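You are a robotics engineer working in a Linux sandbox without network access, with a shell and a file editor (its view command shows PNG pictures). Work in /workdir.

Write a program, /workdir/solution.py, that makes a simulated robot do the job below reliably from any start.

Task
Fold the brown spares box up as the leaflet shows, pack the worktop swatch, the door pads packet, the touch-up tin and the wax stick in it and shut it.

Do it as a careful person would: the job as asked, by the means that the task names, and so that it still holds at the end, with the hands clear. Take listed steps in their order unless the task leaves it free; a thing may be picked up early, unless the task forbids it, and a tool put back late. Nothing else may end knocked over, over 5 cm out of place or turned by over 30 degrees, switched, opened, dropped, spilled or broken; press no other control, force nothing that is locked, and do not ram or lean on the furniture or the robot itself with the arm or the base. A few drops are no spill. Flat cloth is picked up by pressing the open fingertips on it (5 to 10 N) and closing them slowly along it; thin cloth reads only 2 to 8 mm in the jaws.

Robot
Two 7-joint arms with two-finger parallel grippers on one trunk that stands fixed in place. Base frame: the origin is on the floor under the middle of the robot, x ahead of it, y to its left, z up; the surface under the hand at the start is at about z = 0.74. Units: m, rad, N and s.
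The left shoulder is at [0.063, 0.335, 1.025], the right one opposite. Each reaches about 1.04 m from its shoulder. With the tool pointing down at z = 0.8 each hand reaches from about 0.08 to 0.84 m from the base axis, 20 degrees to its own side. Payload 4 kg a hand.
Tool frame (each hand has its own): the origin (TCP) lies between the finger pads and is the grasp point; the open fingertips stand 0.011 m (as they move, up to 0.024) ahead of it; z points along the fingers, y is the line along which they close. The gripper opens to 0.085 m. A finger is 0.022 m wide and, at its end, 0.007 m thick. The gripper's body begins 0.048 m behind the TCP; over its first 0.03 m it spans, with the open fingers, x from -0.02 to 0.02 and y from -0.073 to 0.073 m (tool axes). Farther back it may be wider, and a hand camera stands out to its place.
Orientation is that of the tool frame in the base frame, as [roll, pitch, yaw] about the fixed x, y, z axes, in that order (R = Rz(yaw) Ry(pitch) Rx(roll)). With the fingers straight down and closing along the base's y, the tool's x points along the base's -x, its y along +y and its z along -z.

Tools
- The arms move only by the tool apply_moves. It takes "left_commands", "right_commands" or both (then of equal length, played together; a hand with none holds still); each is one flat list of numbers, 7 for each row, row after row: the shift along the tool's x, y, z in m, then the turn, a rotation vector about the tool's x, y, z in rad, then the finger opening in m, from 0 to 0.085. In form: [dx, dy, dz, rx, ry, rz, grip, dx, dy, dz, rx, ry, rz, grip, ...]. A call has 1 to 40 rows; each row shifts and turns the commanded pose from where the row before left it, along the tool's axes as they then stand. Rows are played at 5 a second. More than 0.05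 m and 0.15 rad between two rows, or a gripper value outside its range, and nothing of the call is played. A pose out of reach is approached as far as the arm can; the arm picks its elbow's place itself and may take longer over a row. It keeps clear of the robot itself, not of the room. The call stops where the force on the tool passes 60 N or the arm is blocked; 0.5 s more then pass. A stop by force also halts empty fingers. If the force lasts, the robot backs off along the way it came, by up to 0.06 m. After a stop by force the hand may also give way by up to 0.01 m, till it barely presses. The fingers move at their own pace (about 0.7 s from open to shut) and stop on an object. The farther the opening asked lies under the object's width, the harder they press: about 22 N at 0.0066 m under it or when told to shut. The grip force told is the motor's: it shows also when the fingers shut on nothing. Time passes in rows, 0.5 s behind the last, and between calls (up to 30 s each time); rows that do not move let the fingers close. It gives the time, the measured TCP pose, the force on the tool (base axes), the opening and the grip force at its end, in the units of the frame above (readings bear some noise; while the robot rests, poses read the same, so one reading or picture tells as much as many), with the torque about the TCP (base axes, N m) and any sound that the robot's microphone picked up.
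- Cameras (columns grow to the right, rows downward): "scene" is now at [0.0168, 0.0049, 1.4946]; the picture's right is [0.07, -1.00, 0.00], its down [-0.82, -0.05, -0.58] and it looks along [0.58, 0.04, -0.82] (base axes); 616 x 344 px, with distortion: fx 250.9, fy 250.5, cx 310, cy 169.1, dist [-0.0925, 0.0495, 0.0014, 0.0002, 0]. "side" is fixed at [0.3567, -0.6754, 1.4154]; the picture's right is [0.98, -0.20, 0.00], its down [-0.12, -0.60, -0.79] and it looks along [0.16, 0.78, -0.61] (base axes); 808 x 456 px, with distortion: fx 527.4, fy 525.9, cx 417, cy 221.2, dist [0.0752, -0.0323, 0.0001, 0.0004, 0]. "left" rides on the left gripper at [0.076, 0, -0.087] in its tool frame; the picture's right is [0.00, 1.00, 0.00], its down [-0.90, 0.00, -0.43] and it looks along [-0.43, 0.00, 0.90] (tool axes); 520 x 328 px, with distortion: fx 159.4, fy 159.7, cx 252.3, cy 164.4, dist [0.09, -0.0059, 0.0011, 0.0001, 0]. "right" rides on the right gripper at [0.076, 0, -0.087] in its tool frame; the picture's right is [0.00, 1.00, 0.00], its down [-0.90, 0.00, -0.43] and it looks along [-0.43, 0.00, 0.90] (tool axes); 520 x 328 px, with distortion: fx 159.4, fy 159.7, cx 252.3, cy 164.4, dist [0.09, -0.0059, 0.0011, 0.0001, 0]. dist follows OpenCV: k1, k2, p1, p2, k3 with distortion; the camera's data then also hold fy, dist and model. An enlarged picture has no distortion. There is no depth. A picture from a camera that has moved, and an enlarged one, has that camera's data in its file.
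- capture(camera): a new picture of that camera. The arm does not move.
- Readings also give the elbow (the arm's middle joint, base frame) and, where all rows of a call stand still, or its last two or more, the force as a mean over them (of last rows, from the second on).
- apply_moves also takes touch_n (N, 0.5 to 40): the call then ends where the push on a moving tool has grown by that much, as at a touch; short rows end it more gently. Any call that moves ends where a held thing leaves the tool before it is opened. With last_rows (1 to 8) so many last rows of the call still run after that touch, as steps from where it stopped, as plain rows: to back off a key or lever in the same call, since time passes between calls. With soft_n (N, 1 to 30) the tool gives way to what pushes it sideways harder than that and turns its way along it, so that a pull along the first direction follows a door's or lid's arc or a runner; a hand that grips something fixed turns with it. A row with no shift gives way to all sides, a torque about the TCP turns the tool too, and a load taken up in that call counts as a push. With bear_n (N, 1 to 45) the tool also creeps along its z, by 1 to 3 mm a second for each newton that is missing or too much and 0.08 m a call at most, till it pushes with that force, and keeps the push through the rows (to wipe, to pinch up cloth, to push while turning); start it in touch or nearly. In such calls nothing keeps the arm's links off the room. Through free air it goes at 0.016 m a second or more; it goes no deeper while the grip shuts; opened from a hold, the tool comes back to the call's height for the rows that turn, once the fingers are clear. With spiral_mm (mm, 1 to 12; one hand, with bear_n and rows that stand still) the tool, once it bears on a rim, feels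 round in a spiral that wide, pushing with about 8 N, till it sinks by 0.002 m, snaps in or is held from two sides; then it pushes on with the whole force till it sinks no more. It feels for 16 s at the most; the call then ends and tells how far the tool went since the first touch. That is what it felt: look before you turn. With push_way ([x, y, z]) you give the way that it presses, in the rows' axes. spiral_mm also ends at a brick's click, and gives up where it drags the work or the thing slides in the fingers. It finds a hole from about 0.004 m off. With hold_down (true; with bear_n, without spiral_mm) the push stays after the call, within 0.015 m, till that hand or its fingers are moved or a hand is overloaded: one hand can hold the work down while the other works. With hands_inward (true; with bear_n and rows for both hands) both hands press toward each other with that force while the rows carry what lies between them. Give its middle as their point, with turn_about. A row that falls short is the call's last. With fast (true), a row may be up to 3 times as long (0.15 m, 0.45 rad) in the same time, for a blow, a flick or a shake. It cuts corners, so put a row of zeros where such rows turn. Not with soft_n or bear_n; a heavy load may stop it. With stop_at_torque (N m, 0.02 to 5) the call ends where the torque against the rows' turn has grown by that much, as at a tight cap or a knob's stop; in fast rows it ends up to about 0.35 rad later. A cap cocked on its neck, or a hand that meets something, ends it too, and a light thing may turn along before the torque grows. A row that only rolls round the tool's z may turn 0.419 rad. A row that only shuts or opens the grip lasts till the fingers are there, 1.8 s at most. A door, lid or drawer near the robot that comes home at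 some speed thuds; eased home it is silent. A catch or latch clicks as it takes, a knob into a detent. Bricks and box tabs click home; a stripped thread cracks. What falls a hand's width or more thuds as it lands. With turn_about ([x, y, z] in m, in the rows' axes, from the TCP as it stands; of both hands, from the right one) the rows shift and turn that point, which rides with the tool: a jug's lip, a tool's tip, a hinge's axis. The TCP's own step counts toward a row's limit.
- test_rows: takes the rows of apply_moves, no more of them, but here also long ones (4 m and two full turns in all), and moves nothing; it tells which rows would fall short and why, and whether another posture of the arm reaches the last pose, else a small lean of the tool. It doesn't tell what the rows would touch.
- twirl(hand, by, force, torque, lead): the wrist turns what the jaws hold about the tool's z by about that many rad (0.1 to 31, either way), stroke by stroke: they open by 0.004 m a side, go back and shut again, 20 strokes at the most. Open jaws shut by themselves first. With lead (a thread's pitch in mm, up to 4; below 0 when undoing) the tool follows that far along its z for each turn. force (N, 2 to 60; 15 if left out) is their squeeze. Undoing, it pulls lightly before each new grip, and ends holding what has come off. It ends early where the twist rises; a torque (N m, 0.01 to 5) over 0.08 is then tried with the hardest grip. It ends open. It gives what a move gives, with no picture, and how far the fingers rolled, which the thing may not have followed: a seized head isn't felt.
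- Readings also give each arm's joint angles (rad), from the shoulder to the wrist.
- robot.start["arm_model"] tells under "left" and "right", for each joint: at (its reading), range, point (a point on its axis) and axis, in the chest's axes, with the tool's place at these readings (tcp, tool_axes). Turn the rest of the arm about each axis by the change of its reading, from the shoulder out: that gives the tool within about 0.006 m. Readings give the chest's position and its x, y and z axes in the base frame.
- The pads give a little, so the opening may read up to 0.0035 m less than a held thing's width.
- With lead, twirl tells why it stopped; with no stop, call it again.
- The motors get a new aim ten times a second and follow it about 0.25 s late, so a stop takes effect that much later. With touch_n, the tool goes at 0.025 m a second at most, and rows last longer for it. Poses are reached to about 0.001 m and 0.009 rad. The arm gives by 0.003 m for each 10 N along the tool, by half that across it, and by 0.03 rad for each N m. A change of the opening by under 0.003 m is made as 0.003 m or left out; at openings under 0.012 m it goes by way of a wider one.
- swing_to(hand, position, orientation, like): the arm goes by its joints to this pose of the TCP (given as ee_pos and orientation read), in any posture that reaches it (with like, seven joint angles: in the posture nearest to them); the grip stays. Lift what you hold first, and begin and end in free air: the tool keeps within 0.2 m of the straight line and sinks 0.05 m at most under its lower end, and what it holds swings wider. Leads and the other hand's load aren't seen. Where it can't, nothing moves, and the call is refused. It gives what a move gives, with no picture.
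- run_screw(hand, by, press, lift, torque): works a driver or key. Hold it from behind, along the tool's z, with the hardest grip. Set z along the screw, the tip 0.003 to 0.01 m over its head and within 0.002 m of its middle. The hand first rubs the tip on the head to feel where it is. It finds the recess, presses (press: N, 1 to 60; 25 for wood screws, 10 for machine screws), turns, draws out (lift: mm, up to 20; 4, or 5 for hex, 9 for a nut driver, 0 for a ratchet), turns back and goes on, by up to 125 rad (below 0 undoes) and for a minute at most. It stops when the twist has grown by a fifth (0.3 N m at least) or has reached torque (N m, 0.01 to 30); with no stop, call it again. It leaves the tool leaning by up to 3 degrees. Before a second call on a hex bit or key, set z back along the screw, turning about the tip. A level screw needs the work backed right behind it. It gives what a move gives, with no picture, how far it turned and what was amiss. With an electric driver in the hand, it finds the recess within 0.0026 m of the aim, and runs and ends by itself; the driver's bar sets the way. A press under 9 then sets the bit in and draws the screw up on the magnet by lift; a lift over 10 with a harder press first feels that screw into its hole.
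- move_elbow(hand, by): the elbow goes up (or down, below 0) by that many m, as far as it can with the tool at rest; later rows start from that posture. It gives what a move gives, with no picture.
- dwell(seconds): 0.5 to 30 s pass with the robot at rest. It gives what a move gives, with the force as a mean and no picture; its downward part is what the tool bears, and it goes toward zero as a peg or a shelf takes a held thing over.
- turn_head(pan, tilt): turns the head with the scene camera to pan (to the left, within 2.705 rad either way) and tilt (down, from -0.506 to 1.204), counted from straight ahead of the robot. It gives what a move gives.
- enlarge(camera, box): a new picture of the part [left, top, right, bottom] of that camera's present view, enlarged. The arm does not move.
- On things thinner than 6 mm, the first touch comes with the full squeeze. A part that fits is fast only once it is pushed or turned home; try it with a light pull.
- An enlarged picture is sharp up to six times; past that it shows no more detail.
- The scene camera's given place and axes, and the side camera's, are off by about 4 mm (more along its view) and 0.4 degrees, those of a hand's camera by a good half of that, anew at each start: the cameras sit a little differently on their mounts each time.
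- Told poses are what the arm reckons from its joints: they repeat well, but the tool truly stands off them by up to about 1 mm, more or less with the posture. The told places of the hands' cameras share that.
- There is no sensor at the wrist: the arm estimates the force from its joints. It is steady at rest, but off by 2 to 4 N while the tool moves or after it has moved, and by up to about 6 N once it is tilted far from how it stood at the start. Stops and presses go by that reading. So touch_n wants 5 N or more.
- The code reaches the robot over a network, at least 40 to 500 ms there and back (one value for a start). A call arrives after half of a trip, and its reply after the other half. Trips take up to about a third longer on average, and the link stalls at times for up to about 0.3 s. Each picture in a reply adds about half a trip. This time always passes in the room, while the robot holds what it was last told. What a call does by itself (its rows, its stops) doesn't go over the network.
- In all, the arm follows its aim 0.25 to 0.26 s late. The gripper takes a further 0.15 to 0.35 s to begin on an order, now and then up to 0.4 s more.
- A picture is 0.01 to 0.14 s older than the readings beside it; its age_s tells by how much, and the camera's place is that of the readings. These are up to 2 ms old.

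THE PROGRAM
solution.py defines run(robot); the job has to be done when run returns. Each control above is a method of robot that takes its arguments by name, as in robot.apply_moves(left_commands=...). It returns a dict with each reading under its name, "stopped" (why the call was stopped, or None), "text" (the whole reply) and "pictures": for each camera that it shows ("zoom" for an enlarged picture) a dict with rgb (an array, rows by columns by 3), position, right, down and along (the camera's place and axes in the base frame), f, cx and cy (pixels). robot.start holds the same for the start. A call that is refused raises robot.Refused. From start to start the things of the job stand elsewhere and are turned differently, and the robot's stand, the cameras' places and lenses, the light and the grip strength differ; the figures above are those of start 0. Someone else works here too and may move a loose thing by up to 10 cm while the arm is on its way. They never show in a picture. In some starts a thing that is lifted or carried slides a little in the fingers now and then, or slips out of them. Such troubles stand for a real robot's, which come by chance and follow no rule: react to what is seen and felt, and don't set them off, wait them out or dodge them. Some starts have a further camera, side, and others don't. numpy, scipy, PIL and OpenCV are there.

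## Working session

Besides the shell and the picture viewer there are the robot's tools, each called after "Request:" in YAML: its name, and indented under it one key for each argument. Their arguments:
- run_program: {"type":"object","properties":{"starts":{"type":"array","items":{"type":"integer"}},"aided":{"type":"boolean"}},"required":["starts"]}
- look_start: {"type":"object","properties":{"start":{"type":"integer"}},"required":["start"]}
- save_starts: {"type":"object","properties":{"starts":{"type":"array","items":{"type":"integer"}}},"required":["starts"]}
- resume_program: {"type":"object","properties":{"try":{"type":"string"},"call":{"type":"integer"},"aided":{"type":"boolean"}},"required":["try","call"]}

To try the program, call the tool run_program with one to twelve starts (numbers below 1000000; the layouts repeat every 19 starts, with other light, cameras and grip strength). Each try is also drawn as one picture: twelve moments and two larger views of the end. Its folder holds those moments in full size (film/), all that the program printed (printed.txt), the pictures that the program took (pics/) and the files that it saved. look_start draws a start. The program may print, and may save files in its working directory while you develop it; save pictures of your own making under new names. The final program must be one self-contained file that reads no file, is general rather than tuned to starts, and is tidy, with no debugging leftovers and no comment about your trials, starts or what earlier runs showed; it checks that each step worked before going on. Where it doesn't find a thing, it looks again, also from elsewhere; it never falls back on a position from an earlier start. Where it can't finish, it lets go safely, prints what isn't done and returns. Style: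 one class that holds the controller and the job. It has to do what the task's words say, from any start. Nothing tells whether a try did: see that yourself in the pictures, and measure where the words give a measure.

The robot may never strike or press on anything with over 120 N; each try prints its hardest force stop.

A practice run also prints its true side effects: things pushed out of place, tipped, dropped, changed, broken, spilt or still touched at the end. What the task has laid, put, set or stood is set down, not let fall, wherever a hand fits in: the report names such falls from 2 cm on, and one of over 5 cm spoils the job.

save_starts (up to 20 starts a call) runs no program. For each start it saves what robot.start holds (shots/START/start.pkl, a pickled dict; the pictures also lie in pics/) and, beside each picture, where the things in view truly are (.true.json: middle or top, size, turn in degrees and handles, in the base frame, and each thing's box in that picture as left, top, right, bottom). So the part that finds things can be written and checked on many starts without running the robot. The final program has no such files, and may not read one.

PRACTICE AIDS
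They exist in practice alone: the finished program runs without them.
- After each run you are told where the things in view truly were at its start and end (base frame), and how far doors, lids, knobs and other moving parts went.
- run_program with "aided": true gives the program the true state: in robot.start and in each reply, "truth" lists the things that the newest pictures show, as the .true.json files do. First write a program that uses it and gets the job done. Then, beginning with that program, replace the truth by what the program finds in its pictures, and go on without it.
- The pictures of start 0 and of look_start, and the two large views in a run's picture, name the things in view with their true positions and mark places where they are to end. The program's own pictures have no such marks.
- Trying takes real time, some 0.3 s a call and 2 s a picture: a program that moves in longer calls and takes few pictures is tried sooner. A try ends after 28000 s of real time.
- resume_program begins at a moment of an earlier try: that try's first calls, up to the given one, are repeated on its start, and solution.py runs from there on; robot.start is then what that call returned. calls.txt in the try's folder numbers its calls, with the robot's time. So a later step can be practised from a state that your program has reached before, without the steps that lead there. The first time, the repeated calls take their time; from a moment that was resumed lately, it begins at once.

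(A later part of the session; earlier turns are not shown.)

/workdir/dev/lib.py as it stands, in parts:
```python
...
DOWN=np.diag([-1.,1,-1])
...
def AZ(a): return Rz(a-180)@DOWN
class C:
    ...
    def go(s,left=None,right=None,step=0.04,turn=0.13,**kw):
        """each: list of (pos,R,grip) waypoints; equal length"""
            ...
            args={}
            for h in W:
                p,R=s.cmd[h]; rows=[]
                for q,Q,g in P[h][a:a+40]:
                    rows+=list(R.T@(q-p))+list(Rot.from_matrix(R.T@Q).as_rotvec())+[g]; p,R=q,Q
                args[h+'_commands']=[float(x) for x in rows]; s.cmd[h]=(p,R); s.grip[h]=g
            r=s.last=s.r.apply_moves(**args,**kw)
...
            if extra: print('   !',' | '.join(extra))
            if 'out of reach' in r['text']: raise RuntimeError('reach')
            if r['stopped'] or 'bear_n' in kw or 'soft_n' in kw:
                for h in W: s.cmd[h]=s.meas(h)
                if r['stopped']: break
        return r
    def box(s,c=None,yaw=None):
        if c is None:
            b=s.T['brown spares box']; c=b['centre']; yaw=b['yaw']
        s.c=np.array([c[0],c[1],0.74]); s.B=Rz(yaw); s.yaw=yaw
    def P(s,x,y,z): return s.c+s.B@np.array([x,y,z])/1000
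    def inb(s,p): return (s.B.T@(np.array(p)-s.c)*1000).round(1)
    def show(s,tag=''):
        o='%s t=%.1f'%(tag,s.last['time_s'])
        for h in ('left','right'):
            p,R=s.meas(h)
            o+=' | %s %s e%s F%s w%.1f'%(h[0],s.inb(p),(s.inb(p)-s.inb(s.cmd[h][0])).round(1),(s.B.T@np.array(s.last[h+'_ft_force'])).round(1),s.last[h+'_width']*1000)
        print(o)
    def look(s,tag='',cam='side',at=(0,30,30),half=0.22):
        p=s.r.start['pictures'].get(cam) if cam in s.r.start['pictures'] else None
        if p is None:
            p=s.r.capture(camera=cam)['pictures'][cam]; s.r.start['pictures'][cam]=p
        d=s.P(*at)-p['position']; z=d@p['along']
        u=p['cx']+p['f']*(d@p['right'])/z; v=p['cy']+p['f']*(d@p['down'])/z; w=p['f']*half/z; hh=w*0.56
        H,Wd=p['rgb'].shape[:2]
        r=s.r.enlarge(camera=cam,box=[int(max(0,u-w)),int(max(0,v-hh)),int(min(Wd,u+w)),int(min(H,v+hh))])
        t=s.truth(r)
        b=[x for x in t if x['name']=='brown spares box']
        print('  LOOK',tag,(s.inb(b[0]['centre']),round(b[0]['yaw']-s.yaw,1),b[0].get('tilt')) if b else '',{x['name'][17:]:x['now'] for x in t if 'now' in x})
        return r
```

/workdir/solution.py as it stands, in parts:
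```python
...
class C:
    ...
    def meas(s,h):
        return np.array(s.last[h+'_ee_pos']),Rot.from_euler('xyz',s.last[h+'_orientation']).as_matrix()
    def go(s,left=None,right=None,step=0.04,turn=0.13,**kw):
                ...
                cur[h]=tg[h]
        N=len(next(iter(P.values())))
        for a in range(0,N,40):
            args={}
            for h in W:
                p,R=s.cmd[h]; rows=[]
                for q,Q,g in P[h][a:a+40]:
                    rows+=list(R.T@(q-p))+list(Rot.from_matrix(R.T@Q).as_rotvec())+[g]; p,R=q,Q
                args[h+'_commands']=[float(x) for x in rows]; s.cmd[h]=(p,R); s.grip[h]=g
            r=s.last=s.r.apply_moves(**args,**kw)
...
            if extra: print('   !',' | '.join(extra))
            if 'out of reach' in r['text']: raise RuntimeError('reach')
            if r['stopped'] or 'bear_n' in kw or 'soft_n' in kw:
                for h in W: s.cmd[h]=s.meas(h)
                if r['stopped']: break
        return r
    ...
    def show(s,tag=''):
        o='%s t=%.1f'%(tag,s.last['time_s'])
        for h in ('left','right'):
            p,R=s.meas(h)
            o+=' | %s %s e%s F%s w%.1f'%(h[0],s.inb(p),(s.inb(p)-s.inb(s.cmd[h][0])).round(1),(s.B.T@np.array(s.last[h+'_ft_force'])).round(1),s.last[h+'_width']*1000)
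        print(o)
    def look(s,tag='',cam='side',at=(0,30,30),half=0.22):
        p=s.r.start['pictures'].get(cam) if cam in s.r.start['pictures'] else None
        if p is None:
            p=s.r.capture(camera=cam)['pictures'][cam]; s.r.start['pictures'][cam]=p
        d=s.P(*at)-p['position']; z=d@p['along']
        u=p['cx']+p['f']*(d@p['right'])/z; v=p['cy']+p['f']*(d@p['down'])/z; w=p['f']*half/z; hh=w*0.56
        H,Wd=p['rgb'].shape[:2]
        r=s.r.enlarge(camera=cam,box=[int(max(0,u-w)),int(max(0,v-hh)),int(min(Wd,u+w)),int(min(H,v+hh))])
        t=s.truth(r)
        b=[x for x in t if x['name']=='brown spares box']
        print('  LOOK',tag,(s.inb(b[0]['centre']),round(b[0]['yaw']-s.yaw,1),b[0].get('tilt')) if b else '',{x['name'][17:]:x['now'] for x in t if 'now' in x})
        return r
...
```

```bash
cd /workdir; head -20 $(ls -d runs/* | tail -1)/printed.txt | cut -c1-220
```

```text
above t=3.0 | l [  0.3 119.9 119.5] e[ 0.3 -0.1 -0.5] F[-0.3  0.   0.1] w0.0 | r [-169.7   -0.4  119.2] e[ 0.3 -0.4 -0.8] F[ 0.5  2.3 -1.1] w0.0
low t=4.2 | l [ 0.  69.3 40.3] e[ 0.  -0.7  0.3] F[-1.2  0.4 -0.1] w0.0 | r [-160.   -19.7   39.9] e[ 0.   0.3 -0.1] F[ 0.8  1.3 -0.6] w0.0
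   ! stopped in row 10 (left hand): the force on the tool changed by as much as was asked; the commanded pose now lies on the row's line, as far along as the tool got
touch l t=6.8 | l [-0.  69.7 27. ] e[0. 0. 0.] F[ 0.  -0.9  1.5] w0.0 | r [-160.4  -20.    39.7] e[-0.4  0.  -0.3] F[ 0.1  0.8 -0.4] w0.0
zero t=7.6 | l [-0.  69.7 27. ] e[0. 0. 0.] F[-0.1 -0.9  1.3] w0.0 | r [-160.4  -20.    39.7] e[-0.4  0.  -0.3] F[ 0.1  0.8 -0.5] w0.0
   ! stopped in row 11 (right hand): the force on the tool changed by as much as was asked; the commanded pose now lies on the row's line, as far along as the tool got
touch r t=10.4 | l [-0.  69.7 27. ] e[0. 0. 0.] F[-0.1 -1.1  1.1] w0.0 | r [-162.2  -19.8   24. ] e[0. 0. 0.] F[ 1.3  1.7 -0.3] w0.0
  LOOK touch (array([0., 0., 1.]), 0.0, 0) {'back wall': 0.0, 'left side': 0.0, 'left front ear': -0.0, 'right back ear': 0.0, 'left back ear': 0.0, 'right side': 0.0, 'lid': -0.0, 'front wall': -0.0, 'right lid wing': 0
bear t=12.2 | l [ 0.8 69.5 26.5] e[0. 0. 0.] F[-4.   2.2 14.7] w0.0 | r [-162.3  -19.8   24.2] e[-0.1  0.   0.2] F[ 1.6  1.6 -0.7] w0.0
 t=13.0 | l [ 0.9 69.5 26.5] e[0.1 0.  0. ] F[-4.   2.1 14.6] w0.0 | r [-162.3  -19.8   25.5] e[-0.3  0.2  0. ] F[ 0.1  1.2 -0.5] w0.0
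x-159 t=13.8 | l [ 0.8 69.4 26.5] e[ 0.  -0.1  0. ] F[-4.2  2.2 14.6] w0.0 | r [-159.2  -20.1   25.5] e[-0.2 -0.1  0. ] F[-0.   2.6 -0.1] w0.0
x-158 t=14.6 | l [ 0.9 69.4 26.5] e[ 0.1 -0.1  0. ] F[-3.9  2.1 14.6] w0.0 | r [-158.4  -19.9   25.8] e[-0.4  0.1  0.3] F[ 0.1  1.4 -0.5] w0.0
x-157 t=15.4 | l [ 0.9 69.4 26.5] e[ 0.1 -0.1  0. ] F[-3.7  2.2 14.6] w0.0 | r [-156.8  -19.8   25.1] e[ 0.2  0.2 -0.4] F[ 0.1  1.3 -1.3] w0.0
x-156 t=16.2 | l [ 1.  69.3 26.5] e[ 0.2 -0.2  0. ] F[-3.6  0.7 14.5] w0.0 | r [-156.7  -19.9   25.3] e[-0.7  0.1 -0.2] F[-1.3  1.1 -1.1] w0.0
  LOOK edge (array([ 0.9, -1.1,  1. ]), 0.0, 0) {'left side': 0.0, 'back wall': 0.0, 'left front ear': 0.0, 'right back ear': 0.0, 'left back ear': 0.0, 'right side': 0.0, 'lid': -0.0, 'front wall': -0.0, 'right lid wing
a5 t=17.3 | l [ 1.2 69.3 26.5] e[ 0.4 -0.2  0. ] F[-3.2  0.9 14.3] w0.0 | r [-155.5  -20.    30.2] e[0.4 0.  0. ] F[ 1.   1.2 -1. ] w0.0
  LOOK a5 (array([ 0.9, -1.1,  1. ]), 0.0, 0) {'back wall': 0.0, 'left side': 0.2, 'left front ear': 0.0, 'right back ear': 0.0, 'left back ear': 0.0, 'right side': 0.0, 'lid': -0.0, 'front wall': 0.0, 'right lid wing': 
a10 t=18.5 | l [ 1.2 69.1 26.6] e[ 0.4 -0.4  0.1] F[-3.3  0.8 14.4] w0.0 | r [-155.2  -19.8   34.8] e[0.1 0.2 0. ] F[0.9 1.  0.1] w0.0
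  LOOK a10 (array([ 0.9, -1.1,  1. ]), 0.0, 0) {'back wall': 0.0, 'left side': 0.2, 'left front ear': 0.0, 'right back ear': 0.0, 'left back ear': 0.0, 'right side': 0.0, 'lid': -0.0, 'front wall': 0.0, 'right lid wing':
a20 t=20.1 | l [ 1.2 69.1 26.6] e[ 0.4 -0.4  0.1] F[-3.1  0.8 14.2] w0.0 | r [-152.4  -19.6   44.5] e[0.5 0.4 0.7] F[-0.5  1.3 -0.9] w0.0
```

```bash
cd /workdir; ls runs/004_start0/pics; cat runs/004_start0/calls.txt | tr '\n' ';'
```

```text
000_left.json
000_left.png
000_right.json
000_right.png
000_scene.json
000_scene.png
000_side.json
000_side.png
007_zoom.json
007_zoom.png
015_zoom.json
015_zoom.png
018_zoom.json
018_zoom.png
020_zoom.json
020_zoom.png
022_zoom.json
022_zoom.png
024_zoom.json
024_zoom.png
1 3.0 s apply_moves;2 4.2 s apply_moves;3 6.8 s apply_moves;4 7.6 s apply_moves;5 10.4 s apply_moves;6 10.5 s enlarge;7 12.2 s apply_moves;8 13.0 s apply_moves;9 13.8 s apply_moves;10 14.6 s apply_moves;11 15.4 s apply_moves;12 16.2 s apply_moves;13 16.3 s enlarge;14 17.3 s apply_moves;15 17.4 s enlarge;16 18.5 s apply_moves;17 18.6 s enlarge;18 20.1 s apply_moves;19 20.2 s enlarge;20 22.3 s apply_moves;21 22.4 s enlarge;
```

View /workdir/runs/004_start0/pics/013_zoom.png

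```text
The path /workdir/runs/004_start0/pics/013_zoom.png does not exist. Please provide a valid path.
```

View /workdir/runs/004_start0/pics/015_zoom.png

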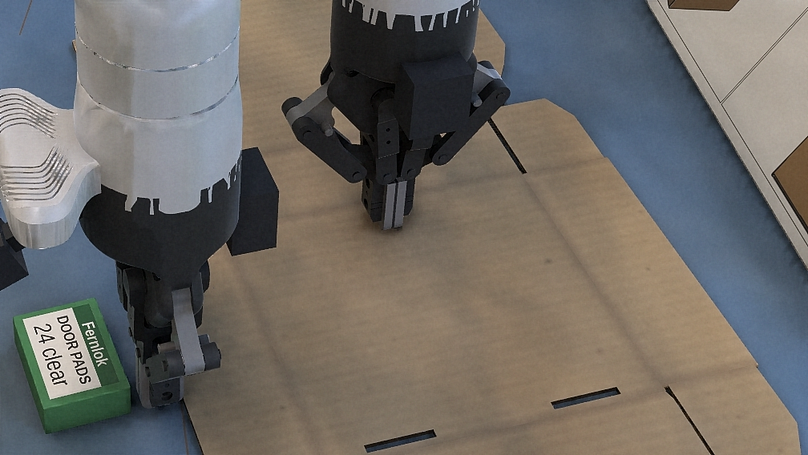

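```bash
cd /workdir; python3 - <<'EOF'
s=open('dev/lib.py').read()
s=s.replace("""{x['name'][17:]:x['now'] for x in t if 'now' in x})""","""' '.join('%s=%.0f'%(''.join(w[0] for w in x['name'][17:].replace('lid flap','F').replace('back wall','B W').split()),x['now']) for x in t if 'now' in x and abs(x['now'])>0.6))""")
s=s.replace("if extra: print('   !',' | '.join(extra))","if extra: print('   !',' | '.join(extra)[:200].split('; the commanded')[0])")
s=s.replace("(s.inb(b[0]['centre']),round(b[0]['yaw']-s.yaw,1),b[0].get('tilt')) if b else ''","'%s %s t%s'%(s.inb(b[0]['centre']),round(b[0]['yaw']-s.yaw,1),b[0].get('tilt')) if b else ''")
open('dev/lib.py','w').write(s)
EOF
cat > dev/e1.py <<'EOF'
def run(robot):
    s=C(robot); s.box()
    D=s.B@DOWN; L=s.B@AZ(90)
    s.go(left=(s.P(0,120,120),L,0),right=(s.P(-170,0,120),D,0))
    s.go(left=(s.P(0,70,30),L,0),right=(s.P(-162,-50,30),D,0))
    s.go(left=[(None,None,0)]*5,bear_n=25,hold_down=True); s.show('bear')
    zt=24
    for d in (3,5):
        s.go(right=(s.P(-162,-50,zt+8),D,0))
        s.go(right=(s.P(-162,-50,zt+0.3),D,0)); s.show()
        s.go(right=(s.P(-156.7+d,-50,zt+0.3),D,0),step=0.002); s.show('push')
        for a in (5,20):
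            t=np.radians(a)
            s.go(right=(s.P(-91.6-11-(54-d)*np.cos(t),-50,zt+0.3+54*np.sin(t)),D,0),step=0.003); s.show('a%d'%a)
            r=s.look('a%d'%a)
        if s.T['left side']['now']>10: break
    for a in (45,70,90,110):
        t=np.radians(a)
        pts=[]
        s.go(right=(s.P(-91.6-11-40*np.cos(t),-50,zt+0.3+min(40,45*np.sin(t))-5),D,0),step=0.005); s.show('a%d'%a)
        s.look('a%d'%a)
        p=s.cmd['right'][0]
        s.go(right=(s.P(-165,-50,zt+10),D,0),step=0.02)
        s.look('rel')
        robot.dwell(seconds=3)
        s.look('rel3')
EOF
cat dev/lib.py dev/e1.py > solution.py
```

```text
(no output)
```

Request:
run_program:
  starts: [0]
  aided: true

```text
start 0: the program ran to its end; ended at 52 s after 41 calls; force stops 0; side effects: spares box is still touched; picture: runs/005_start0/film.png
truly, at the start (base frame, m): brown spares box middle [0.621, -0.083, 0.741], turned 4.0 degrees; worktop swatch middle [0.398, 0.33, 0.75], turned 101.0 degrees; brown spares box inside top [0.62, -0.082, 0.743], turned 4.0 degrees; door pads packet middle [0.408, -0.027, 0.75], turned -81.0 degrees; touch-up tin middle [0.495, 0.364, 0.753], turned -145.0 degrees; wax stick middle [0.777, 0.341, 0.749], turned -5.0 degrees; brown spares box left side middle [0.502, -0.092, 0.741], turned to 0.0 degrees (shut 90.0, open 0.0); brown spares box left back ear middle [0.494, 0.021, 0.741], turned to 0.0 degrees (shut 90.0, open 0.0); brown spares box left front ear middle [0.51, -0.204, 0.741], turned to -0.0 degrees (shut 90.0, open 0.0); brown spares box back wall middle [0.613, 0.031, 0.741], turned to -0.0 degrees (shut 90.0, open 0.0); brown spares box left lid wing middle [0.497, 0.135, 0.741], turned to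 0.0 degrees (shut 90.0, open 0.0); brown spares box lid flap middle [0.598, 0.244, 0.741], turned to 0.0 degrees (shut 90.0, open 0.0); brown spares box front wall middle [0.628, -0.197, 0.741], turned to -0.0 degrees (shut 90.0, open 0.0); brown spares box wall top middle [0.63, -0.228, 0.741], turned to -0.0 degrees (shut 90.0, open 0.0); brown spares box lid middle [0.605, 0.139, 0.741], turned to 0.0 degrees (shut 90.0, open 0.0); brown spares box inner wall middle [0.633, -0.259, 0.741], turned to -0.0 degrees (shut 90.0, open 0.0)
truly, at the end (base frame, m): brown spares box middle [0.625, -0.086, 0.741], turned 4.0 degrees; worktop swatch middle [0.398, 0.33, 0.75], turned 101.0 degrees; brown spares box inside top [0.625, -0.084, 0.743], turned 4.0 degrees; door pads packet middle [0.408, -0.027, 0.75], turned -81.0 degrees; touch-up tin middle [0.495, 0.364, 0.753], turned -145.0 degrees; wax stick middle [0.777, 0.341, 0.749], turned -5.0 degrees; brown spares box back wall middle [0.617, 0.028, 0.741], turned to 0.0 degrees (shut 90.0, open 0.0); brown spares box left side middle [0.506, -0.094, 0.742], turned to 0.6 degrees (shut 90.0, open 0.0); brown spares box left front ear middle [0.514, -0.207, 0.742], turned to -0.0 degrees (shut 90.0, open 0.0); brown spares box right back ear middle [0.736, 0.035, 0.742], turned to 0.0 degrees (shut 90.0, open 0.0); brown spares box left back ear middle [0.499, 0.018, 0.742], turned to 0.0 degrees (shut 90.0, open 0.0); brown spares box right side middle [0.744, -0.078, 0.742], turned to 0.0 degrees (shut 90.0, open 0.0); brown spares box lid middle [0.61, 0.137, 0.741], turned to -0.0 degrees (shut 90.0, open 0.0); brown spares box front wall middle [0.633, -0.2, 0.742], turned to -0.0 degrees (shut 90.0, open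 0.0); brown spares box right lid wing middle [0.718, 0.148, 0.742], turned to 0.0 degrees (shut 90.0, open 0.0); brown spares box left lid wing middle [0.501, 0.133, 0.741], turned to 0.0 degrees (shut 90.0, open 0.0)
truly, parts that move: brown spares box left side turns from 90 (shut) to 0 (open) degrees: 0 at the start, 0 to 3.7 on the way, 0.6 at the end; brown spares box left back ear turns from 90 (shut) to 0 (open) degrees: 0 at the start, 0 to 0 on the way, 0 at the end; brown spares box left front ear turns from 90 (shut) to 0 (open) degrees: -0 at the start, -0 to -0 on the way, -0 at the end; brown spares box back wall turns from 90 (shut) to 0 (open) degrees: -0 at the start, -0 to -0 on the way, 0 at the end; brown spares box left lid wing turns from 90 (shut) to 0 (open) degrees: 0 at the start, 0 to 0 on the way, 0 at the end; brown spares box lid flap turns from 90 (shut) to 0 (open) degrees: 0 at the start, 0 to 0 on the way, 0 at the end; brown spares box front wall turns from 90 (shut) to 0 (open) degrees: -0 at the start, -0 to -0 on the way, -0 at the end; brown spares box wall top turns from 90 (shut) to 0 (open) degrees: -0 at the start, -0 to -0 on the way, -0 at the end
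bear t=6.1 | l [ 0.5 69.2 26.5] e[0. 0. 0.] F[-8.2  5.8 25.2] w0.0 | r [-162.4  -49.9   29.9] e[-0.4  0.1 -0.1] F[ 0.4  1.4 -1. ] w0.0
 t=7.7 | l [ 0.7 69.1 26.5] e[ 0.2 -0.1  0. ] F[-7.9  5.5 25.1] w0.0 | r [-162.2  -49.2   24.1] e[-0.2  0.8 -0.2] F[ 0.8  1.  -0.2] w0.0
push t=9.3 | l [ 1.4 69.  26.5] e[ 0.9 -0.2  0. ] F[-6.6  4.4 24. ] w0.0 | r [-156.2  -50.2   24.1] e[-2.5 -0.2 -0.2] F[-4.   0.8  1.8] w0.0
a5 t=10.3 | l [ 2.1 68.6 26.4] e[ 1.6 -0.6 -0.1] F[-6.1  4.2 24. ] w0.0 | r [-155.3  -50.2   27.3] e[-1.9 -0.2 -1.7] F[-3.1  0.5 -1.5] w0.0
  LOOK a5 [ 1.9 -1.1  1. ] 0.0 t0 ls=3
a20 t=12.0 | l [ 2.5 68.4 26.4] e[ 2.  -0.8 -0.1] F[-5.4  3.8 23.3] w0.0 | r [-150.1  -50.2   43. ] e[ 0.4 -0.2  0.2] F[-0.2  0.3 -1.7] w0.0
  LOOK a20 [ 1.9 -2.1  1. ] 0.0 t0 ls=1
 t=13.8 | l [ 2.6 68.3 26.4] e[ 2.1 -0.9 -0.1] F[-5.3  4.4 24.6] w0.0 | r [-162.1  -49.5   24.1] e[-0.1  0.5 -0.2] F[0.2 1.1 0.4] w0.0
push t=15.6 | l [ 2.9 68.1 26.4] e[ 2.4 -1.1 -0.1] F[-4.9  4.  24.4] w0.0 | r [-154.5  -49.7   24.1] e[-2.8  0.3 -0.2] F[-3.9  1.3  0.5] w0.0
a5 t=16.6 | l [ 3.  68.1 26.4] e[ 2.5 -1.1 -0.1] F[-4.9  3.  24.3] w0.0 | r [-154.3  -49.8   27.6] e[-2.9  0.2 -1.4] F[-1.9  0.9 -2.3] w0.0
  LOOK a5 [ 2.9 -2.2  1. ] 0.0 t0 ls=4
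a20 t=18.4 | l [ 3.1 67.9 26.4] e[ 2.6 -1.3 -0.1] F[-4.4  2.6 24.1] w0.0 | r [-148.5  -49.3   43.1] e[0.1 0.7 0.3] F[-0.1  1.2 -0.2] w0.0
  LOOK a20 [ 2.9 -2.2  1. ] 0.0 t0 ls=1
a45 t=19.9 | l [ 3.2 67.8 26.4] e[ 2.7 -1.4 -0.1] F[-4.2  2.7 23.9] w0.0 | r [-130.8  -50.3   51.8] e[ 0.1 -0.3  0.7] F[-0.4  0.9 -0.5] w0.0
  LOOK a45 [ 2.9 -2.2  1. ] 0.0 t0 
  LOOK rel [ 2.9 -2.2  1. ] 0.0 t0 
  LOOK rel3 [ 2.9 -2.2  1. ] 0.0 t0 
a70 t=27.8 | l [ 3.6 67.8 26.6] e[ 3.1 -1.4  0.1] F[-3.8  2.1 23.8] w0.0 | r [-117.1  -49.8   59.8] e[-0.8  0.2  0.5] F[-1.4  1.1 -1.5] w0.0
  LOOK a70 [ 2.9 -2.2  1. ] 0.0 t0 
  LOOK rel [ 3.9 -2.3  1. ] 0.0 t0 
  LOOK rel3 [ 3.9 -2.3  1. ] 0.0 t0 
a90 t=36.5 | l [ 3.9 67.6 26.6] e[ 3.4 -1.6  0.1] F[-3.1  1.7 23.4] w0.0 | r [-102.7  -49.5   59.4] e[-0.1  0.5  0.1] F[ 0.   0.5 -0.3] w0.0
  LOOK a90 [ 3.9 -2.3  1. ] 0.0 t0 
  LOOK rel [ 3.8 -3.3  1. ] 0.0 t0 
  LOOK rel3 [ 3.8 -3.3  1. ] 0.0 t0 
a110 t=46.0 | l [ 4.3 67.1 26.4] e[ 3.8 -2.1 -0.1] F[-3.5  2.7 24.8] w0.0 | r [-88.5 -49.5  59.7] e[0.4 0.5 0.4] F[-0.   1.3 -0.4] w0.0
  LOOK a110 [ 3.8 -3.3  1. ] 0.0 t0 
  LOOK rel [ 3.8 -3.3  1. ] 0.0 t0 
  LOOK rel3 [ 3.8 -3.3  1. ] 0.0 t0
```

```bash
cd /workdir; head -12 $(ls -d runs/* | tail -1)/printed.txt | cut -c1-220
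```

```text
bear t=6.1 | l [ 0.5 69.2 26.5] e[0. 0. 0.] F[-8.2  5.8 25.2] w0.0 | r [-162.4  -49.9   29.9] e[-0.4  0.1 -0.1] F[ 0.4  1.4 -1. ] w0.0
 t=7.7 | l [ 0.7 69.1 26.5] e[ 0.2 -0.1  0. ] F[-7.9  5.5 25.1] w0.0 | r [-162.2  -49.2   24.1] e[-0.2  0.8 -0.2] F[ 0.8  1.  -0.2] w0.0
push t=9.3 | l [ 1.4 69.  26.5] e[ 0.9 -0.2  0. ] F[-6.6  4.4 24. ] w0.0 | r [-156.2  -50.2   24.1] e[-2.5 -0.2 -0.2] F[-4.   0.8  1.8] w0.0
a5 t=10.3 | l [ 2.1 68.6 26.4] e[ 1.6 -0.6 -0.1] F[-6.1  4.2 24. ] w0.0 | r [-155.3  -50.2   27.3] e[-1.9 -0.2 -1.7] F[-3.1  0.5 -1.5] w0.0
  LOOK a5 [ 1.9 -1.1  1. ] 0.0 t0 ls=3
a20 t=12.0 | l [ 2.5 68.4 26.4] e[ 2.  -0.8 -0.1] F[-5.4  3.8 23.3] w0.0 | r [-150.1  -50.2   43. ] e[ 0.4 -0.2  0.2] F[-0.2  0.3 -1.7] w0.0
  LOOK a20 [ 1.9 -2.1  1. ] 0.0 t0 ls=1
 t=13.8 | l [ 2.6 68.3 26.4] e[ 2.1 -0.9 -0.1] F[-5.3  4.4 24.6] w0.0 | r [-162.1  -49.5   24.1] e[-0.1  0.5 -0.2] F[0.2 1.1 0.4] w0.0
push t=15.6 | l [ 2.9 68.1 26.4] e[ 2.4 -1.1 -0.1] F[-4.9  4.  24.4] w0.0 | r [-154.5  -49.7   24.1] e[-2.8  0.3 -0.2] F[-3.9  1.3  0.5] w0.0
a5 t=16.6 | l [ 3.  68.1 26.4] e[ 2.5 -1.1 -0.1] F[-4.9  3.  24.3] w0.0 | r [-154.3  -49.8   27.6] e[-2.9  0.2 -1.4] F[-1.9  0.9 -2.3] w0.0
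  LOOK a5 [ 2.9 -2.2  1. ] 0.0 t0 ls=4
a20 t=18.4 | l [ 3.1 67.9 26.4] e[ 2.6 -1.3 -0.1] F[-4.4  2.6 24.1] w0.0 | r [-148.5  -49.3   43.1] e[0.1 0.7 0.3] F[-0.1  1.2 -0.2] w0.0
```

```bash
cd /workdir; cat > dev/e1.py <<'EOF'
def run(robot):
    s=C(robot); s.box()
    D=s.B@DOWN; L=s.B@AZ(90)
    s.go(left=(s.P(0,120,120),L,0),right=(s.P(-170,0,120),D,0))
    s.go(left=(s.P(0,50,28),L,0),right=(s.P(-162,-40,30),D,0))
    s.go(left=(s.P(-4,52,19),L,0),step=0.002); s.show('press')
    zt=24
    d=6
    s.go(right=(s.P(-162,-40,zt+0.3),D,0)); s.show()
    s.go(right=(s.P(-157.7+d,-40,zt+0.3),D,0),step=0.002); s.show('push')
    for a in (5,10,20):
        t=np.radians(a)
        s.go(right=(s.P(-91.6-11-(55-d)*np.cos(t),-40,zt+0.3+52*np.sin(t)),D,0),step=0.002); s.show('a%d'%a)
        r=s.look('a%d'%a)
    if s.T['left side']['now']<10: return
    for x,z in ((-140,20),(-125,25),(-110,30),(-104,30),(-95,30),(-88,30)):
        s.go(right=(s.P(x,-40,zt+z),D,0),step=0.005); s.show('x%d'%x)
        s.look('held')
        s.go(right=(s.P(-162,-40,zt+10),D,0),step=0.02)
        s.look('rel')
        if x in (-104,-88):
            robot.dwell(seconds=10)
            s.look('rel10')
EOF
cat dev/lib.py dev/e1.py > solution.py
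```

```text
(no output)
```

Request:
run_program:
  starts: [0]
  aided: true

```text
start 0: the program ran to its end; ended at 14 s after 11 calls; force stops 0; side effects: spares box is still touched; picture: runs/006_start0/film.png
truly, at the start (base frame, m): brown spares box middle [0.621, -0.083, 0.741], turned 4.0 degrees; worktop swatch middle [0.398, 0.33, 0.75], turned 101.0 degrees; brown spares box inside top [0.62, -0.082, 0.743], turned 4.0 degrees; door pads packet middle [0.408, -0.027, 0.75], turned -81.0 degrees; touch-up tin middle [0.495, 0.364, 0.753], turned -145.0 degrees; wax stick middle [0.777, 0.341, 0.749], turned -5.0 degrees; brown spares box left side middle [0.502, -0.092, 0.741], turned to 0.0 degrees (shut 90.0, open 0.0); brown spares box left back ear middle [0.494, 0.021, 0.741], turned to 0.0 degrees (shut 90.0, open 0.0); brown spares box left front ear middle [0.51, -0.204, 0.741], turned to -0.0 degrees (shut 90.0, open 0.0); brown spares box back wall middle [0.613, 0.031, 0.741], turned to -0.0 degrees (shut 90.0, open 0.0); brown spares box left lid wing middle [0.497, 0.135, 0.741], turned to 0.0 degrees (shut 90.0, open 0.0); brown spares box lid flap middle [0.598, 0.244, 0.741], turned to 0.0 degrees (shut 90.0, open 0.0); brown spares box front wall middle [0.628, -0.197, 0.741], turned to -0.0 degrees (shut 90.0, open 0.0); brown spares box wall top middle [0.63, -0.228, 0.741], turned to -0.0 degrees (shut 90.0, open 0.0); brown spares box lid middle [0.605, 0.139, 0.741], turned to 0.0 degrees (shut 90.0, open 0.0); brown spares box inner wall middle [0.633, -0.259, 0.741], turned to -0.0 degrees (shut 90.0, open 0.0)
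truly, at the end (base frame, m): brown spares box middle [0.623, -0.082, 0.741], turned 5.0 degrees; worktop swatch middle [0.398, 0.33, 0.75], turned 101.0 degrees; brown spares box inside top [0.623, -0.08, 0.743], turned 5.0 degrees; door pads packet middle [0.408, -0.027, 0.75], turned -81.0 degrees; touch-up tin middle [0.495, 0.364, 0.753], turned -145.0 degrees; wax stick middle [0.777, 0.341, 0.749], turned -5.0 degrees; brown spares box left side middle [0.504, -0.093, 0.742], turned to 0.9 degrees (shut 90.0, open 0.0); brown spares box back wall middle [0.613, 0.032, 0.741], turned to 0.0 degrees (shut 90.0, open 0.0); brown spares box left front ear middle [0.515, -0.205, 0.742], turned to 0.0 degrees (shut 90.0, open 0.0); brown spares box right side middle [0.742, -0.071, 0.742], turned to 0.0 degrees (shut 90.0, open 0.0); brown spares box left back ear middle [0.494, 0.019, 0.742], turned to 0.0 degrees (shut 90.0, open 0.0); brown spares box right back ear middle [0.732, 0.041, 0.742], turned to 0.0 degrees (shut 90.0, open 0.0); brown spares box front wall middle [0.633, -0.196, 0.742], turned to 0.0 degrees (shut 90.0, open 0.0); brown spares box lid middle [0.603, 0.14, 0.741], turned to -0.0 degrees (shut 90.0, open 0.0); brown spares box wall top middle [0.636, -0.227, 0.742], turned to -0.0 degrees (shut 90.0, open 0.0); brown spares box right front ear middle [0.752, -0.184, 0.742], turned to 0.0 degrees (shut 90.0, open 0.0)
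truly, parts that move: brown spares box left side turns from 90 (shut) to 0 (open) degrees: 0 at the start, 0 to 2.3 on the way, 0.9 at the end; brown spares box left back ear turns from 90 (shut) to 0 (open) degrees: 0 at the start, 0 to 0 on the way, 0 at the end; brown spares box left front ear turns from 90 (shut) to 0 (open) degrees: -0 at the start, -0 to -0 on the way, 0 at the end; brown spares box back wall turns from 90 (shut) to 0 (open) degrees: -0 at the start, -0 to -0 on the way, 0 at the end; brown spares box left lid wing turns from 90 (shut) to 0 (open) degrees: 0 at the start, 0 to 0 on the way, 0 at the end; brown spares box lid flap turns from 90 (shut) to 0 (open) degrees: 0 at the start, 0 to 0 on the way, 0 at the end; brown spares box front wall turns from 90 (shut) to 0 (open) degrees: -0 at the start, -0 to -0 on the way, 0 at the end; brown spares box wall top turns from 90 (shut) to 0 (open) degrees: -0 at the start, -0 to -0 on the way, -0 at the end
press t=6.9 | l [-0.9 50.5 26.8] e[ 3.1 -1.5  7.8] F[ 2.2 -1.8  8.3] w0.0 | r [-162.1  -39.5   29.3] e[-0.1  0.5 -0.7] F[ 0.6  1.3 -0.4] w0.0
 t=7.7 | l [-0.9 50.6 26.8] e[ 3.1 -1.4  7.8] F[ 1.9 -1.9  8.6] w0.0 | r [-162.4  -39.7   24.1] e[-0.4  0.3 -0.2] F[ 0.4  0.9 -0.1] w0.0
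push t=9.5 | l [-0.3 51.9 26.6] e[ 3.7 -0.1  7.6] F[2.  0.2 8.6] w0.0 | r [-155.2  -40.    24.3] e[-3.5  0.   0. ] F[-5.4  0.6  0.3] w0.0
a5 t=10.7 | l [-0.3 51.8 26.6] e[ 3.7 -0.2  7.6] F[ 1.8 -0.   8.7] w0.0 | r [-154.8  -40.3   26.2] e[-3.4 -0.3 -2.6] F[-3.  -0.2 -1.8] w0.0
  LOOK a5 [2.1 0.9 1. ] 1.0 t0 ls=2
a10 t=12.0 | l [-0.1 51.8 26.6] e[ 3.9 -0.2  7.6] F[1.7 0.3 9. ] w0.0 | r [-153.2  -40.    30.8] e[-2.3  0.  -2.5] F[-0.3  1.3 -2.3] w0.0
  LOOK a10 [2.1 0.9 1. ] 1.0 t0 ls=1
a20 t=13.8 | l [-0.2 51.8 26.6] e[ 3.8 -0.2  7.6] F[ 1.9 -0.1  8.4] w0.0 | r [-148.4  -39.7   41.6] e[ 0.2  0.3 -0.5] F[ 0.6  1.4 -0.9] w0.0
  LOOK a20 [2.1 0.9 1. ] 1.0 t0 ls=1
```

```bash
cd /workdir
cat > dev/lib.py <<'EOF'
import numpy as np, cv2, time
from scipy.spatial.transform import Rotation as Rot
np.set_printoptions(precision=4,suppress=True,linewidth=200)
def Rz(a): return Rot.from_euler('z',a,degrees=True).as_matrix()
def Rx(a): return Rot.from_euler('x',a,degrees=True).as_matrix()
def Ry(a): return Rot.from_euler('y',a,degrees=True).as_matrix()
DOWN=np.diag([-1.,1,-1])
def AZ(a): return Rz(a-180)@DOWN
def tiplen(w): return 11+13*(1-(w/85)**2)
def cs(a): return np.cos(np.radians(a))
def sn(a): return np.sin(np.radians(a))
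class C:
    """poses are in the (maybe mirrored) box frame, mm"""
    def __init__(s,robot):
        s.r=robot; s.last=robot.start; s.cmd={}; s.grip={}; s.T={}; s.cams={}
        for h in ('left','right'):
            s.cmd[h]=s.meas(h); s.grip[h]=min(0.085,max(0,s.last[h+'_width']))
        s.truth(robot.start)
    def truth(s,r):
        t=r.get('truth') or []
        for x in t: s.T[x['name'].replace('brown spares box ','')]=x
        return t
    def meas(s,h):
        return np.array(s.last[h+'_ee_pos']),Rot.from_euler('xyz',s.last[h+'_orientation']).as_matrix()
    def box(s,c=None,yaw=None):
        if c is None:
            b=s.T['brown spares box']; c=b['centre']; yaw=b['yaw']
        s.mir=cs(yaw)<0; s.M=np.diag([1.,-1 if s.mir else 1,1]); s.yaw=yaw
        s.c=np.array([c[0],c[1],0.74]); s.B=Rz(yaw+180*s.mir)@s.M
        s.H={'L':'right','F':'left'} if s.mir else {'L':'left','F':'right'}
    def P(s,x,y,z): return s.c+s.B@np.array([x,y,z])/1000
    def inb(s,p): return (s.B.T@(np.array(p)-s.c)*1000).round(1)
    def pos(s,k): return s.inb(s.meas(s.H[k])[0])
    def cpos(s,k): return s.inb(s.cmd[s.H[k]][0])
    def crot(s,k): return s.B.T@s.cmd[s.H[k]][1]@s.M
    def force(s,k): return s.B.T@np.array(s.last[s.H[k]+'_ft_force'])
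    def go(s,L=None,F=None,step=40,turn=0.13,**kw):
        W={s.H[k]:w for k,w in (('L',L),('F',F)) if w is not None}
        W={h:([w] if isinstance(w,tuple) else w) for h,w in W.items()}
        n=max(len(w) for w in W.values())
        P={h:[] for h in W}; cur={h:s.cmd[h]+(s.grip[h],) for h in W}
        for i in range(n):
            k=1; tg={}
            for h,w in W.items():
                p,R,g=w[min(i,len(w)-1)]
                tg[h]=(cur[h][0] if p is None else s.P(*p),cur[h][1] if R is None else s.B@R@s.M,cur[h][2] if g is None else g/1000)
                k=max(k,int(np.ceil(np.linalg.norm(tg[h][0]-cur[h][0])*1000/step)),int(np.ceil(Rot.from_matrix(cur[h][1].T@tg[h][1]).magnitude()/turn)))
            for h in W:
                rv=Rot.from_matrix(cur[h][1].T@tg[h][1]).as_rotvec()
                for j in range(1,k+1):
                    P[h].append((cur[h][0]+(tg[h][0]-cur[h][0])*j/k,cur[h][1]@Rot.from_rotvec(rv*j/k).as_matrix(),tg[h][2]))
                cur[h]=tg[h]
        N=len(next(iter(P.values())))
        for a in range(0,N,40):
            args={}
            for h in W:
                p,R=s.cmd[h]; rows=[]
                for q,Q,g in P[h][a:a+40]:
                    rows+=list(R.T@(q-p))+list(Rot.from_matrix(R.T@Q).as_rotvec())+[g]; p,R=q,Q
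                args[h+'_commands']=[float(x) for x in rows]; s.cmd[h]=(p,R); s.grip[h]=g
            r=s.last=s.r.apply_moves(**args,**kw)
            extra=[l for l in r['text'].split('\n') if not l.startswith(('time_s','left_','right_','chest','head','left joints','right joints'))]
            if extra: print('   !',' | '.join(extra)[:200].split('; the commanded')[0])
            if 'out of reach' in r['text']: raise RuntimeError('reach')
            if r['stopped'] or 'bear_n' in kw or 'soft_n' in kw:
                for h in W: s.cmd[h]=s.meas(h)
                if r['stopped']: break
        return r
    def show(s,tag='',ks='LF'):
        o='%s t=%.0f'%(tag,s.last['time_s']); f=lambda v:' '.join('%.1f'%x for x in v)
        for k in ks:
            o+=' |%s %s e[%s] F[%s] w%.0f'%(k,f(s.pos(k)),f(s.pos(k)-s.cpos(k)),f(s.force(k)),s.last[s.H[k]+'_width']*1000)
        print(o)
    def look(s,tag='',cam='side',at=(0,30,30),half=0.22):
        if cam not in s.cams: s.cams[cam]=s.r.start.get('pictures',{}).get(cam) or s.r.capture(camera=cam)['pictures'][cam]
        p=s.cams[cam]
        d=s.P(*at)-p['position']; z=d@p['along']
        u=p['cx']+p['f']*(d@p['right'])/z; v=p['cy']+p['f']*(d@p['down'])/z; w=p['f']*half/z; hh=w*0.56
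        H,Wd=p['rgb'].shape[:2]
        r=s.r.enlarge(camera=cam,box=[int(max(0,u-w)),int(max(0,v-hh)),int(min(Wd,u+w)),int(min(H,v+hh))])
        t=s.truth(r)
        b=[x for x in t if x['name']=='brown spares box']
        def nm(n):
            n=n[17:].replace('lid flap','FLAP').replace('lid wing','wing').replace('back wall','BACK').replace('front wall','FRONT').replace('wall top','TOP').replace('inner wall','INNER').replace('front ear','fe').replace('back ear','be')
            a,c=('far','nr') if s.mir else ('nr','far')
            return n.replace('left ',a+'_').replace('right ',c+'_')
        for x in t:
            if 'now' in x: s.T[nm(x['name'])]=x
        print('  LOOK',tag,'%s %s t%s'%(s.inb(b[0]['centre']),round((b[0]['yaw']-s.yaw+180)%360-180)*(-1 if s.mir else 1),b[0].get('tilt')) if b else '',' '.join(sorted('%s=%.0f'%(nm(x['name']),x['now']) for x in t if 'now' in x and abs(x['now'])>0.6)))
        return r
EOF
cat > dev/e2.py <<'EOF'
def run(robot):
    s=C(robot); s.box()
    L=AZ(-180); F=AZ(-90)
    s.go(L=((-165,0,150),L,0),F=((165,0,150),F,0))
    s.go(L=((-163,0,30),L,0),F=((160,0,30),F,0))
    s.go(L=((-163,0,24.3),L,0),F=((160,0,24.3),F,0),step=3); s.show()
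    for d,z in ((4,0),(10,0),(10,5),(16,5),(16,12),(22,20)):
        s.go(L=((-157.7+d,0,24.3+z),L,0),F=((154-d,0,24.3+z),F,0),step=2); s.show('d%d z%d'%(d,z))
        if z: s.look()
    if s.T['nr_side']['now']<10: return
    for x,z in ((114,30),(100,30),(92,30),(84,30),(76,30)):
        s.go(L=((-x-11,0,24+z),L,0),F=((x+9,0,24+z),F,0),step=5); s.show('x%d'%x)
        s.look('held')
        s.go(L=((-165,0,24+z-10),L,0),F=((160,0,24+z-10),F,0),step=20)
        s.look('rel')
        if x in (92,76):
            robot.dwell(seconds=10)
            s.look('rel10')
EOF
cat dev/lib.py dev/e2.py > solution.py
```

```text
(no output)
```

Request:
run_program:
  starts: [14]
  aided: true

```text
start 14: the program crashed; ended at 3 s after 1 calls; force stops 0; side effects: none; picture: runs/007_start14/film.png
truly, at the start (base frame, m): brown spares box middle [0.471, 0.035, 0.741], turned -176.0 degrees; worktop swatch middle [0.468, 0.37, 0.75], turned -162.0 degrees; brown spares box inside top [0.471, 0.033, 0.743], turned -176.0 degrees; door pads packet middle [0.54, -0.441, 0.75], turned -119.0 degrees; touch-up tin middle [0.597, 0.271, 0.753], turned -119.0 degrees; wax stick middle [0.755, 0.199, 0.749], turned 65.0 degrees; brown spares box back wall middle [0.478, -0.079, 0.741], turned to -0.0 degrees (shut 90.0, open 0.0); brown spares box right back ear middle [0.359, -0.085, 0.741], turned to 0.0 degrees (shut 90.0, open 0.0); brown spares box lid middle [0.485, -0.188, 0.741], turned to 0.0 degrees (shut 90.0, open 0.0); brown spares box right lid wing middle [0.377, -0.198, 0.741], turned to 0.0 degrees (shut 90.0, open 0.0); brown spares box left back ear middle [0.597, -0.07, 0.741], turned to 0.0 degrees (shut 90.0, open 0.0); brown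 spares box right side middle [0.352, 0.027, 0.741], turned to -0.0 degrees (shut 90.0, open 0.0); brown spares box left lid wing middle [0.594, -0.185, 0.741], turned to 0.0 degrees (shut 90.0, open 0.0); brown spares box inner wall middle [0.46, 0.21, 0.741], turned to -0.0 degrees (shut 90.0, open 0.0); brown spares box wall top middle [0.462, 0.18, 0.741], turned to -0.0 degrees (shut 90.0, open 0.0); brown spares box left side middle [0.59, 0.042, 0.741], turned to 0.0 degrees (shut 90.0, open 0.0)
truly, at the end (base frame, m): brown spares box middle [0.471, 0.035, 0.741], turned -176.0 degrees; worktop swatch middle [0.468, 0.37, 0.75], turned -162.0 degrees; brown spares box inside top [0.471, 0.033, 0.743], turned -176.0 degrees; door pads packet middle [0.54, -0.441, 0.75], turned -119.0 degrees; touch-up tin middle [0.597, 0.271, 0.753], turned -119.0 degrees; wax stick middle [0.755, 0.199, 0.749], turned 65.0 degrees; brown spares box right side middle [0.352, 0.027, 0.741], turned to -0.0 degrees (shut 90.0, open 0.0); brown spares box left side middle [0.59, 0.042, 0.741], turned to 0.0 degrees (shut 90.0, open 0.0); brown spares box right back ear middle [0.359, -0.085, 0.741], turned to 0.0 degrees (shut 90.0, open 0.0); brown spares box left front ear middle [0.583, 0.155, 0.741], turned to -0.0 degrees (shut 90.0, open 0.0); brown spares box right front ear middle [0.345, 0.14, 0.741], turned to -0.0 degrees (shut 90.0, open 0.0); brown spares box front wall middle [0.464, 0.149, 0.741], turned to -0.0 degrees (shut 90.0, open 0.0); brown spares box back wall middle [0.478, -0.079, 0.741], turned to -0.0 degrees (shut 90.0, open 0.0); brown spares box wall top middle [0.462, 0.18, 0.741], turned to -0.0 degrees (shut 90.0, open 0.0); brown spares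 box left back ear middle [0.597, -0.07, 0.741], turned to 0.0 degrees (shut 90.0, open 0.0); brown spares box inner wall middle [0.46, 0.21, 0.741], turned to -0.0 degrees (shut 90.0, open 0.0)
truly, parts that move: brown spares box back wall turns from 90 (shut) to 0 (open) degrees: -0 at the start, -0 to -0 on the way, -0 at the end; brown spares box right back ear turns from 90 (shut) to 0 (open) degrees: 0 at the start, 0 to 0 on the way, 0 at the end; brown spares box lid turns from 90 (shut) to 0 (open) degrees: 0 at the start, 0 to 0 on the way, 0 at the end; brown spares box right lid wing turns from 90 (shut) to 0 (open) degrees: 0 at the start, 0 to 0 on the way, 0 at the end; brown spares box left back ear turns from 90 (shut) to 0 (open) degrees: 0 at the start, 0 to 0 on the way, 0 at the end; brown spares box right side turns from 90 (shut) to 0 (open) degrees: -0 at the start, -0 to -0 on the way, -0 at the end; brown spares box left lid wing turns from 90 (shut) to 0 (open) degrees: 0 at the start, 0 to 0 on the way, 0 at the end; brown spares box inner wall turns from 90 (shut) to 0 (open) degrees: -0 at the start, -0 to -0 on the way, -0 at the end
   ! left hand out of reach, approached as far as the arm can: row 9 (row 9: joint 6, 7 at its end (1 is at the shoulder); short by 0.004 m and 0.017 rad)
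Traceback (most recent call last):
  File "solution.py", line 94, in run
    s.go(L=((-165,0,150),L,0),F=((165,0,150),F,0))
    ~~~~^^^^^^^^^^^^^^^^^^^^^^^^^^^^^^^^^^^^^^^^^^
  File "solution.py", line 64, in go
    if 'out of reach' in r['text']: raise RuntimeError('reach')
                                    ^^^^^^^^^^^^^^^^^^^^^^^^^^^
RuntimeError: reach
```

```bash
cd /workdir
python3 - <<'EOF'
s=open('dev/lib.py').read()
a=s.index('class C:')
b=s.index('    def show(')
new='''def ORI(o):
    o=tuple(o)+(0,0) if np.ndim(o) else (o,0,0)
    return Rot.from_rotvec(np.radians([-o[2],o[1],0])).as_matrix()@AZ(o[0])
def UNORI(R,near):
    up=-R[:,2]; a=np.degrees(np.arccos(np.clip(up[2],-1,1))); d=up[:2]/max(1e-9,np.linalg.norm(up[:2]))*a
    x=Rot.from_rotvec(np.radians([-d[1],d[0],0])).as_matrix().T@R[:,0]
    az=np.degrees(np.arctan2(x[1],x[0]))
    return np.array([near+(az-near+180)%360-180,d[0],d[1]])
class C:
    """poses are in the (maybe mirrored) box frame, mm"""
    def __init__(s,robot):
        s.r=robot; s.last=robot.start; s.cmd={}; s.grip={}; s.T={}; s.cams={}; s.az={}
        for h in ('left','right'):
            s.cmd[h]=s.meas(h); s.grip[h]=min(0.085,max(0,s.last[h+'_width']))
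            d=np.array(s.last[h+'_ee_pos'])-s.last[h+'_elbow']; q7=np.degrees(s.last[h+'_joint angles'][6])
            s.az[h]=UNORI(s.cmd[h][1],np.degrees(np.arctan2(d[1],d[0]))+(q7 if h=='right' else -q7))[0]
        s.truth(robot.start)
    def truth(s,r):
        t=r.get('truth') or []
        for x in t: s.T[x['name'].replace('brown spares box ','')]=x
        return t
    def meas(s,h):
        return np.array(s.last[h+'_ee_pos']),Rot.from_euler('xyz',s.last[h+'_orientation']).as_matrix()
    def box(s,c=None,yaw=None):
        if c is None:
            b=s.T['brown spares box']; c=b['centre']; yaw=b['yaw']
        s.mir=cs(yaw)<0; s.M=np.diag([1.,-1 if s.mir else 1,1]); s.yaw=yaw
        s.c=np.array([c[0],c[1],0.74]); s.B=Rz(yaw+180*s.mir)@s.M
        s.H={'L':'right','F':'left'} if s.mir else {'L':'left','F':'right'}
    def P(s,x,y,z): return s.c+s.B@np.array([x,y,z])/1000
    def inb(s,p): return (s.B.T@(np.array(p)-s.c)*1000).round(2)
    def pos(s,k): return s.inb(s.meas(s.H[k])[0])
    def cpos(s,k): return s.inb(s.cmd[s.H[k]][0])
    def cori(s,k): return UNORI(s.B.T@s.cmd[s.H[k]][1]@s.M,s.az[s.H[k]]*(-1 if s.mir else 1))
    def force(s,k): return s.B.T@np.array(s.last[s.H[k]+'_ft_force'])
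    def go(s,L=None,F=None,step=40,turn=7.5,**kw):
        W={k:([w] if isinstance(w,tuple) else w) for k,w in (('L',L),('F',F)) if w is not None}
        n=max(len(w) for w in W.values())
        P={k:[] for k in W}; cur={k:(s.cpos(k),s.cori(k),s.grip[s.H[k]]*1000) for k in W}
        for i in range(n):
            m=1; tg={}
            for k,w in W.items():
                p,o,g=w[min(i,len(w)-1)]
                if o is not None and not np.ndim(o): o=(o,0,0)
                tg[k]=tuple(c if v is None else np.array(v,float) for c,v in zip(cur[k],(p,o,g)))
                d=tg[k][1]-cur[k][1]
                m=max(m,int(np.ceil(np.linalg.norm(tg[k][0]-cur[k][0])/step)),int(np.ceil((abs(d[0])+np.hypot(d[1],d[2]))/turn)))
            for k in W:
                for j in range(1,m+1):
                    P[k].append((cur[k][0]+(tg[k][0]-cur[k][0])*j/m,cur[k][1]+(tg[k][1]-cur[k][1])*j/m,tg[k][2]))
                cur[k]=tg[k]
        N=len(next(iter(P.values())))
        for a in range(0,N,40):
            args={}
            for k in W:
                h=s.H[k]; p,R=s.cmd[h]; rows=[]
                for q,o,g in P[k][a:a+40]:
                    q=s.P(*q); Q=s.B@ORI(o)@s.M
                    rows+=list(R.T@(q-p))+list(Rot.from_matrix(R.T@Q).as_rotvec())+[g/1000]; p,R=q,Q
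                args[h+'_commands']=[float(x) for x in rows]; s.cmd[h]=(p,R); s.grip[h]=g/1000; s.az[h]=o[0]*(-1 if s.mir else 1)
            r=s.last=s.r.apply_moves(**args,**kw)
            extra=[l for l in r['text'].split('\\n') if not l.startswith(('time_s','left_','right_','chest','head','left joints','right joints'))]
            if extra: print('   !',' | '.join(extra)[:200].split('; the commanded')[0])
            if 'out of reach' in r['text']: raise RuntimeError('reach')
            if r['stopped'] or 'bear_n' in kw or 'soft_n' in kw:
                for k in W: s.cmd[s.H[k]]=s.meas(s.H[k])
                if r['stopped']: break
        return r
'''
open('dev/lib.py','w').write(s[:a]+new+s[b:])
e=open('dev/e2.py').read().replace("L=AZ(-180); F=AZ(-90)","L=-180; F=-90\n    s.go(L=(None,-90,0),F=(None,-90,0))")
open('dev/e2.py','w').write(e)
EOF
cat dev/lib.py dev/e2.py > solution.py
```

```text
(no output)
```

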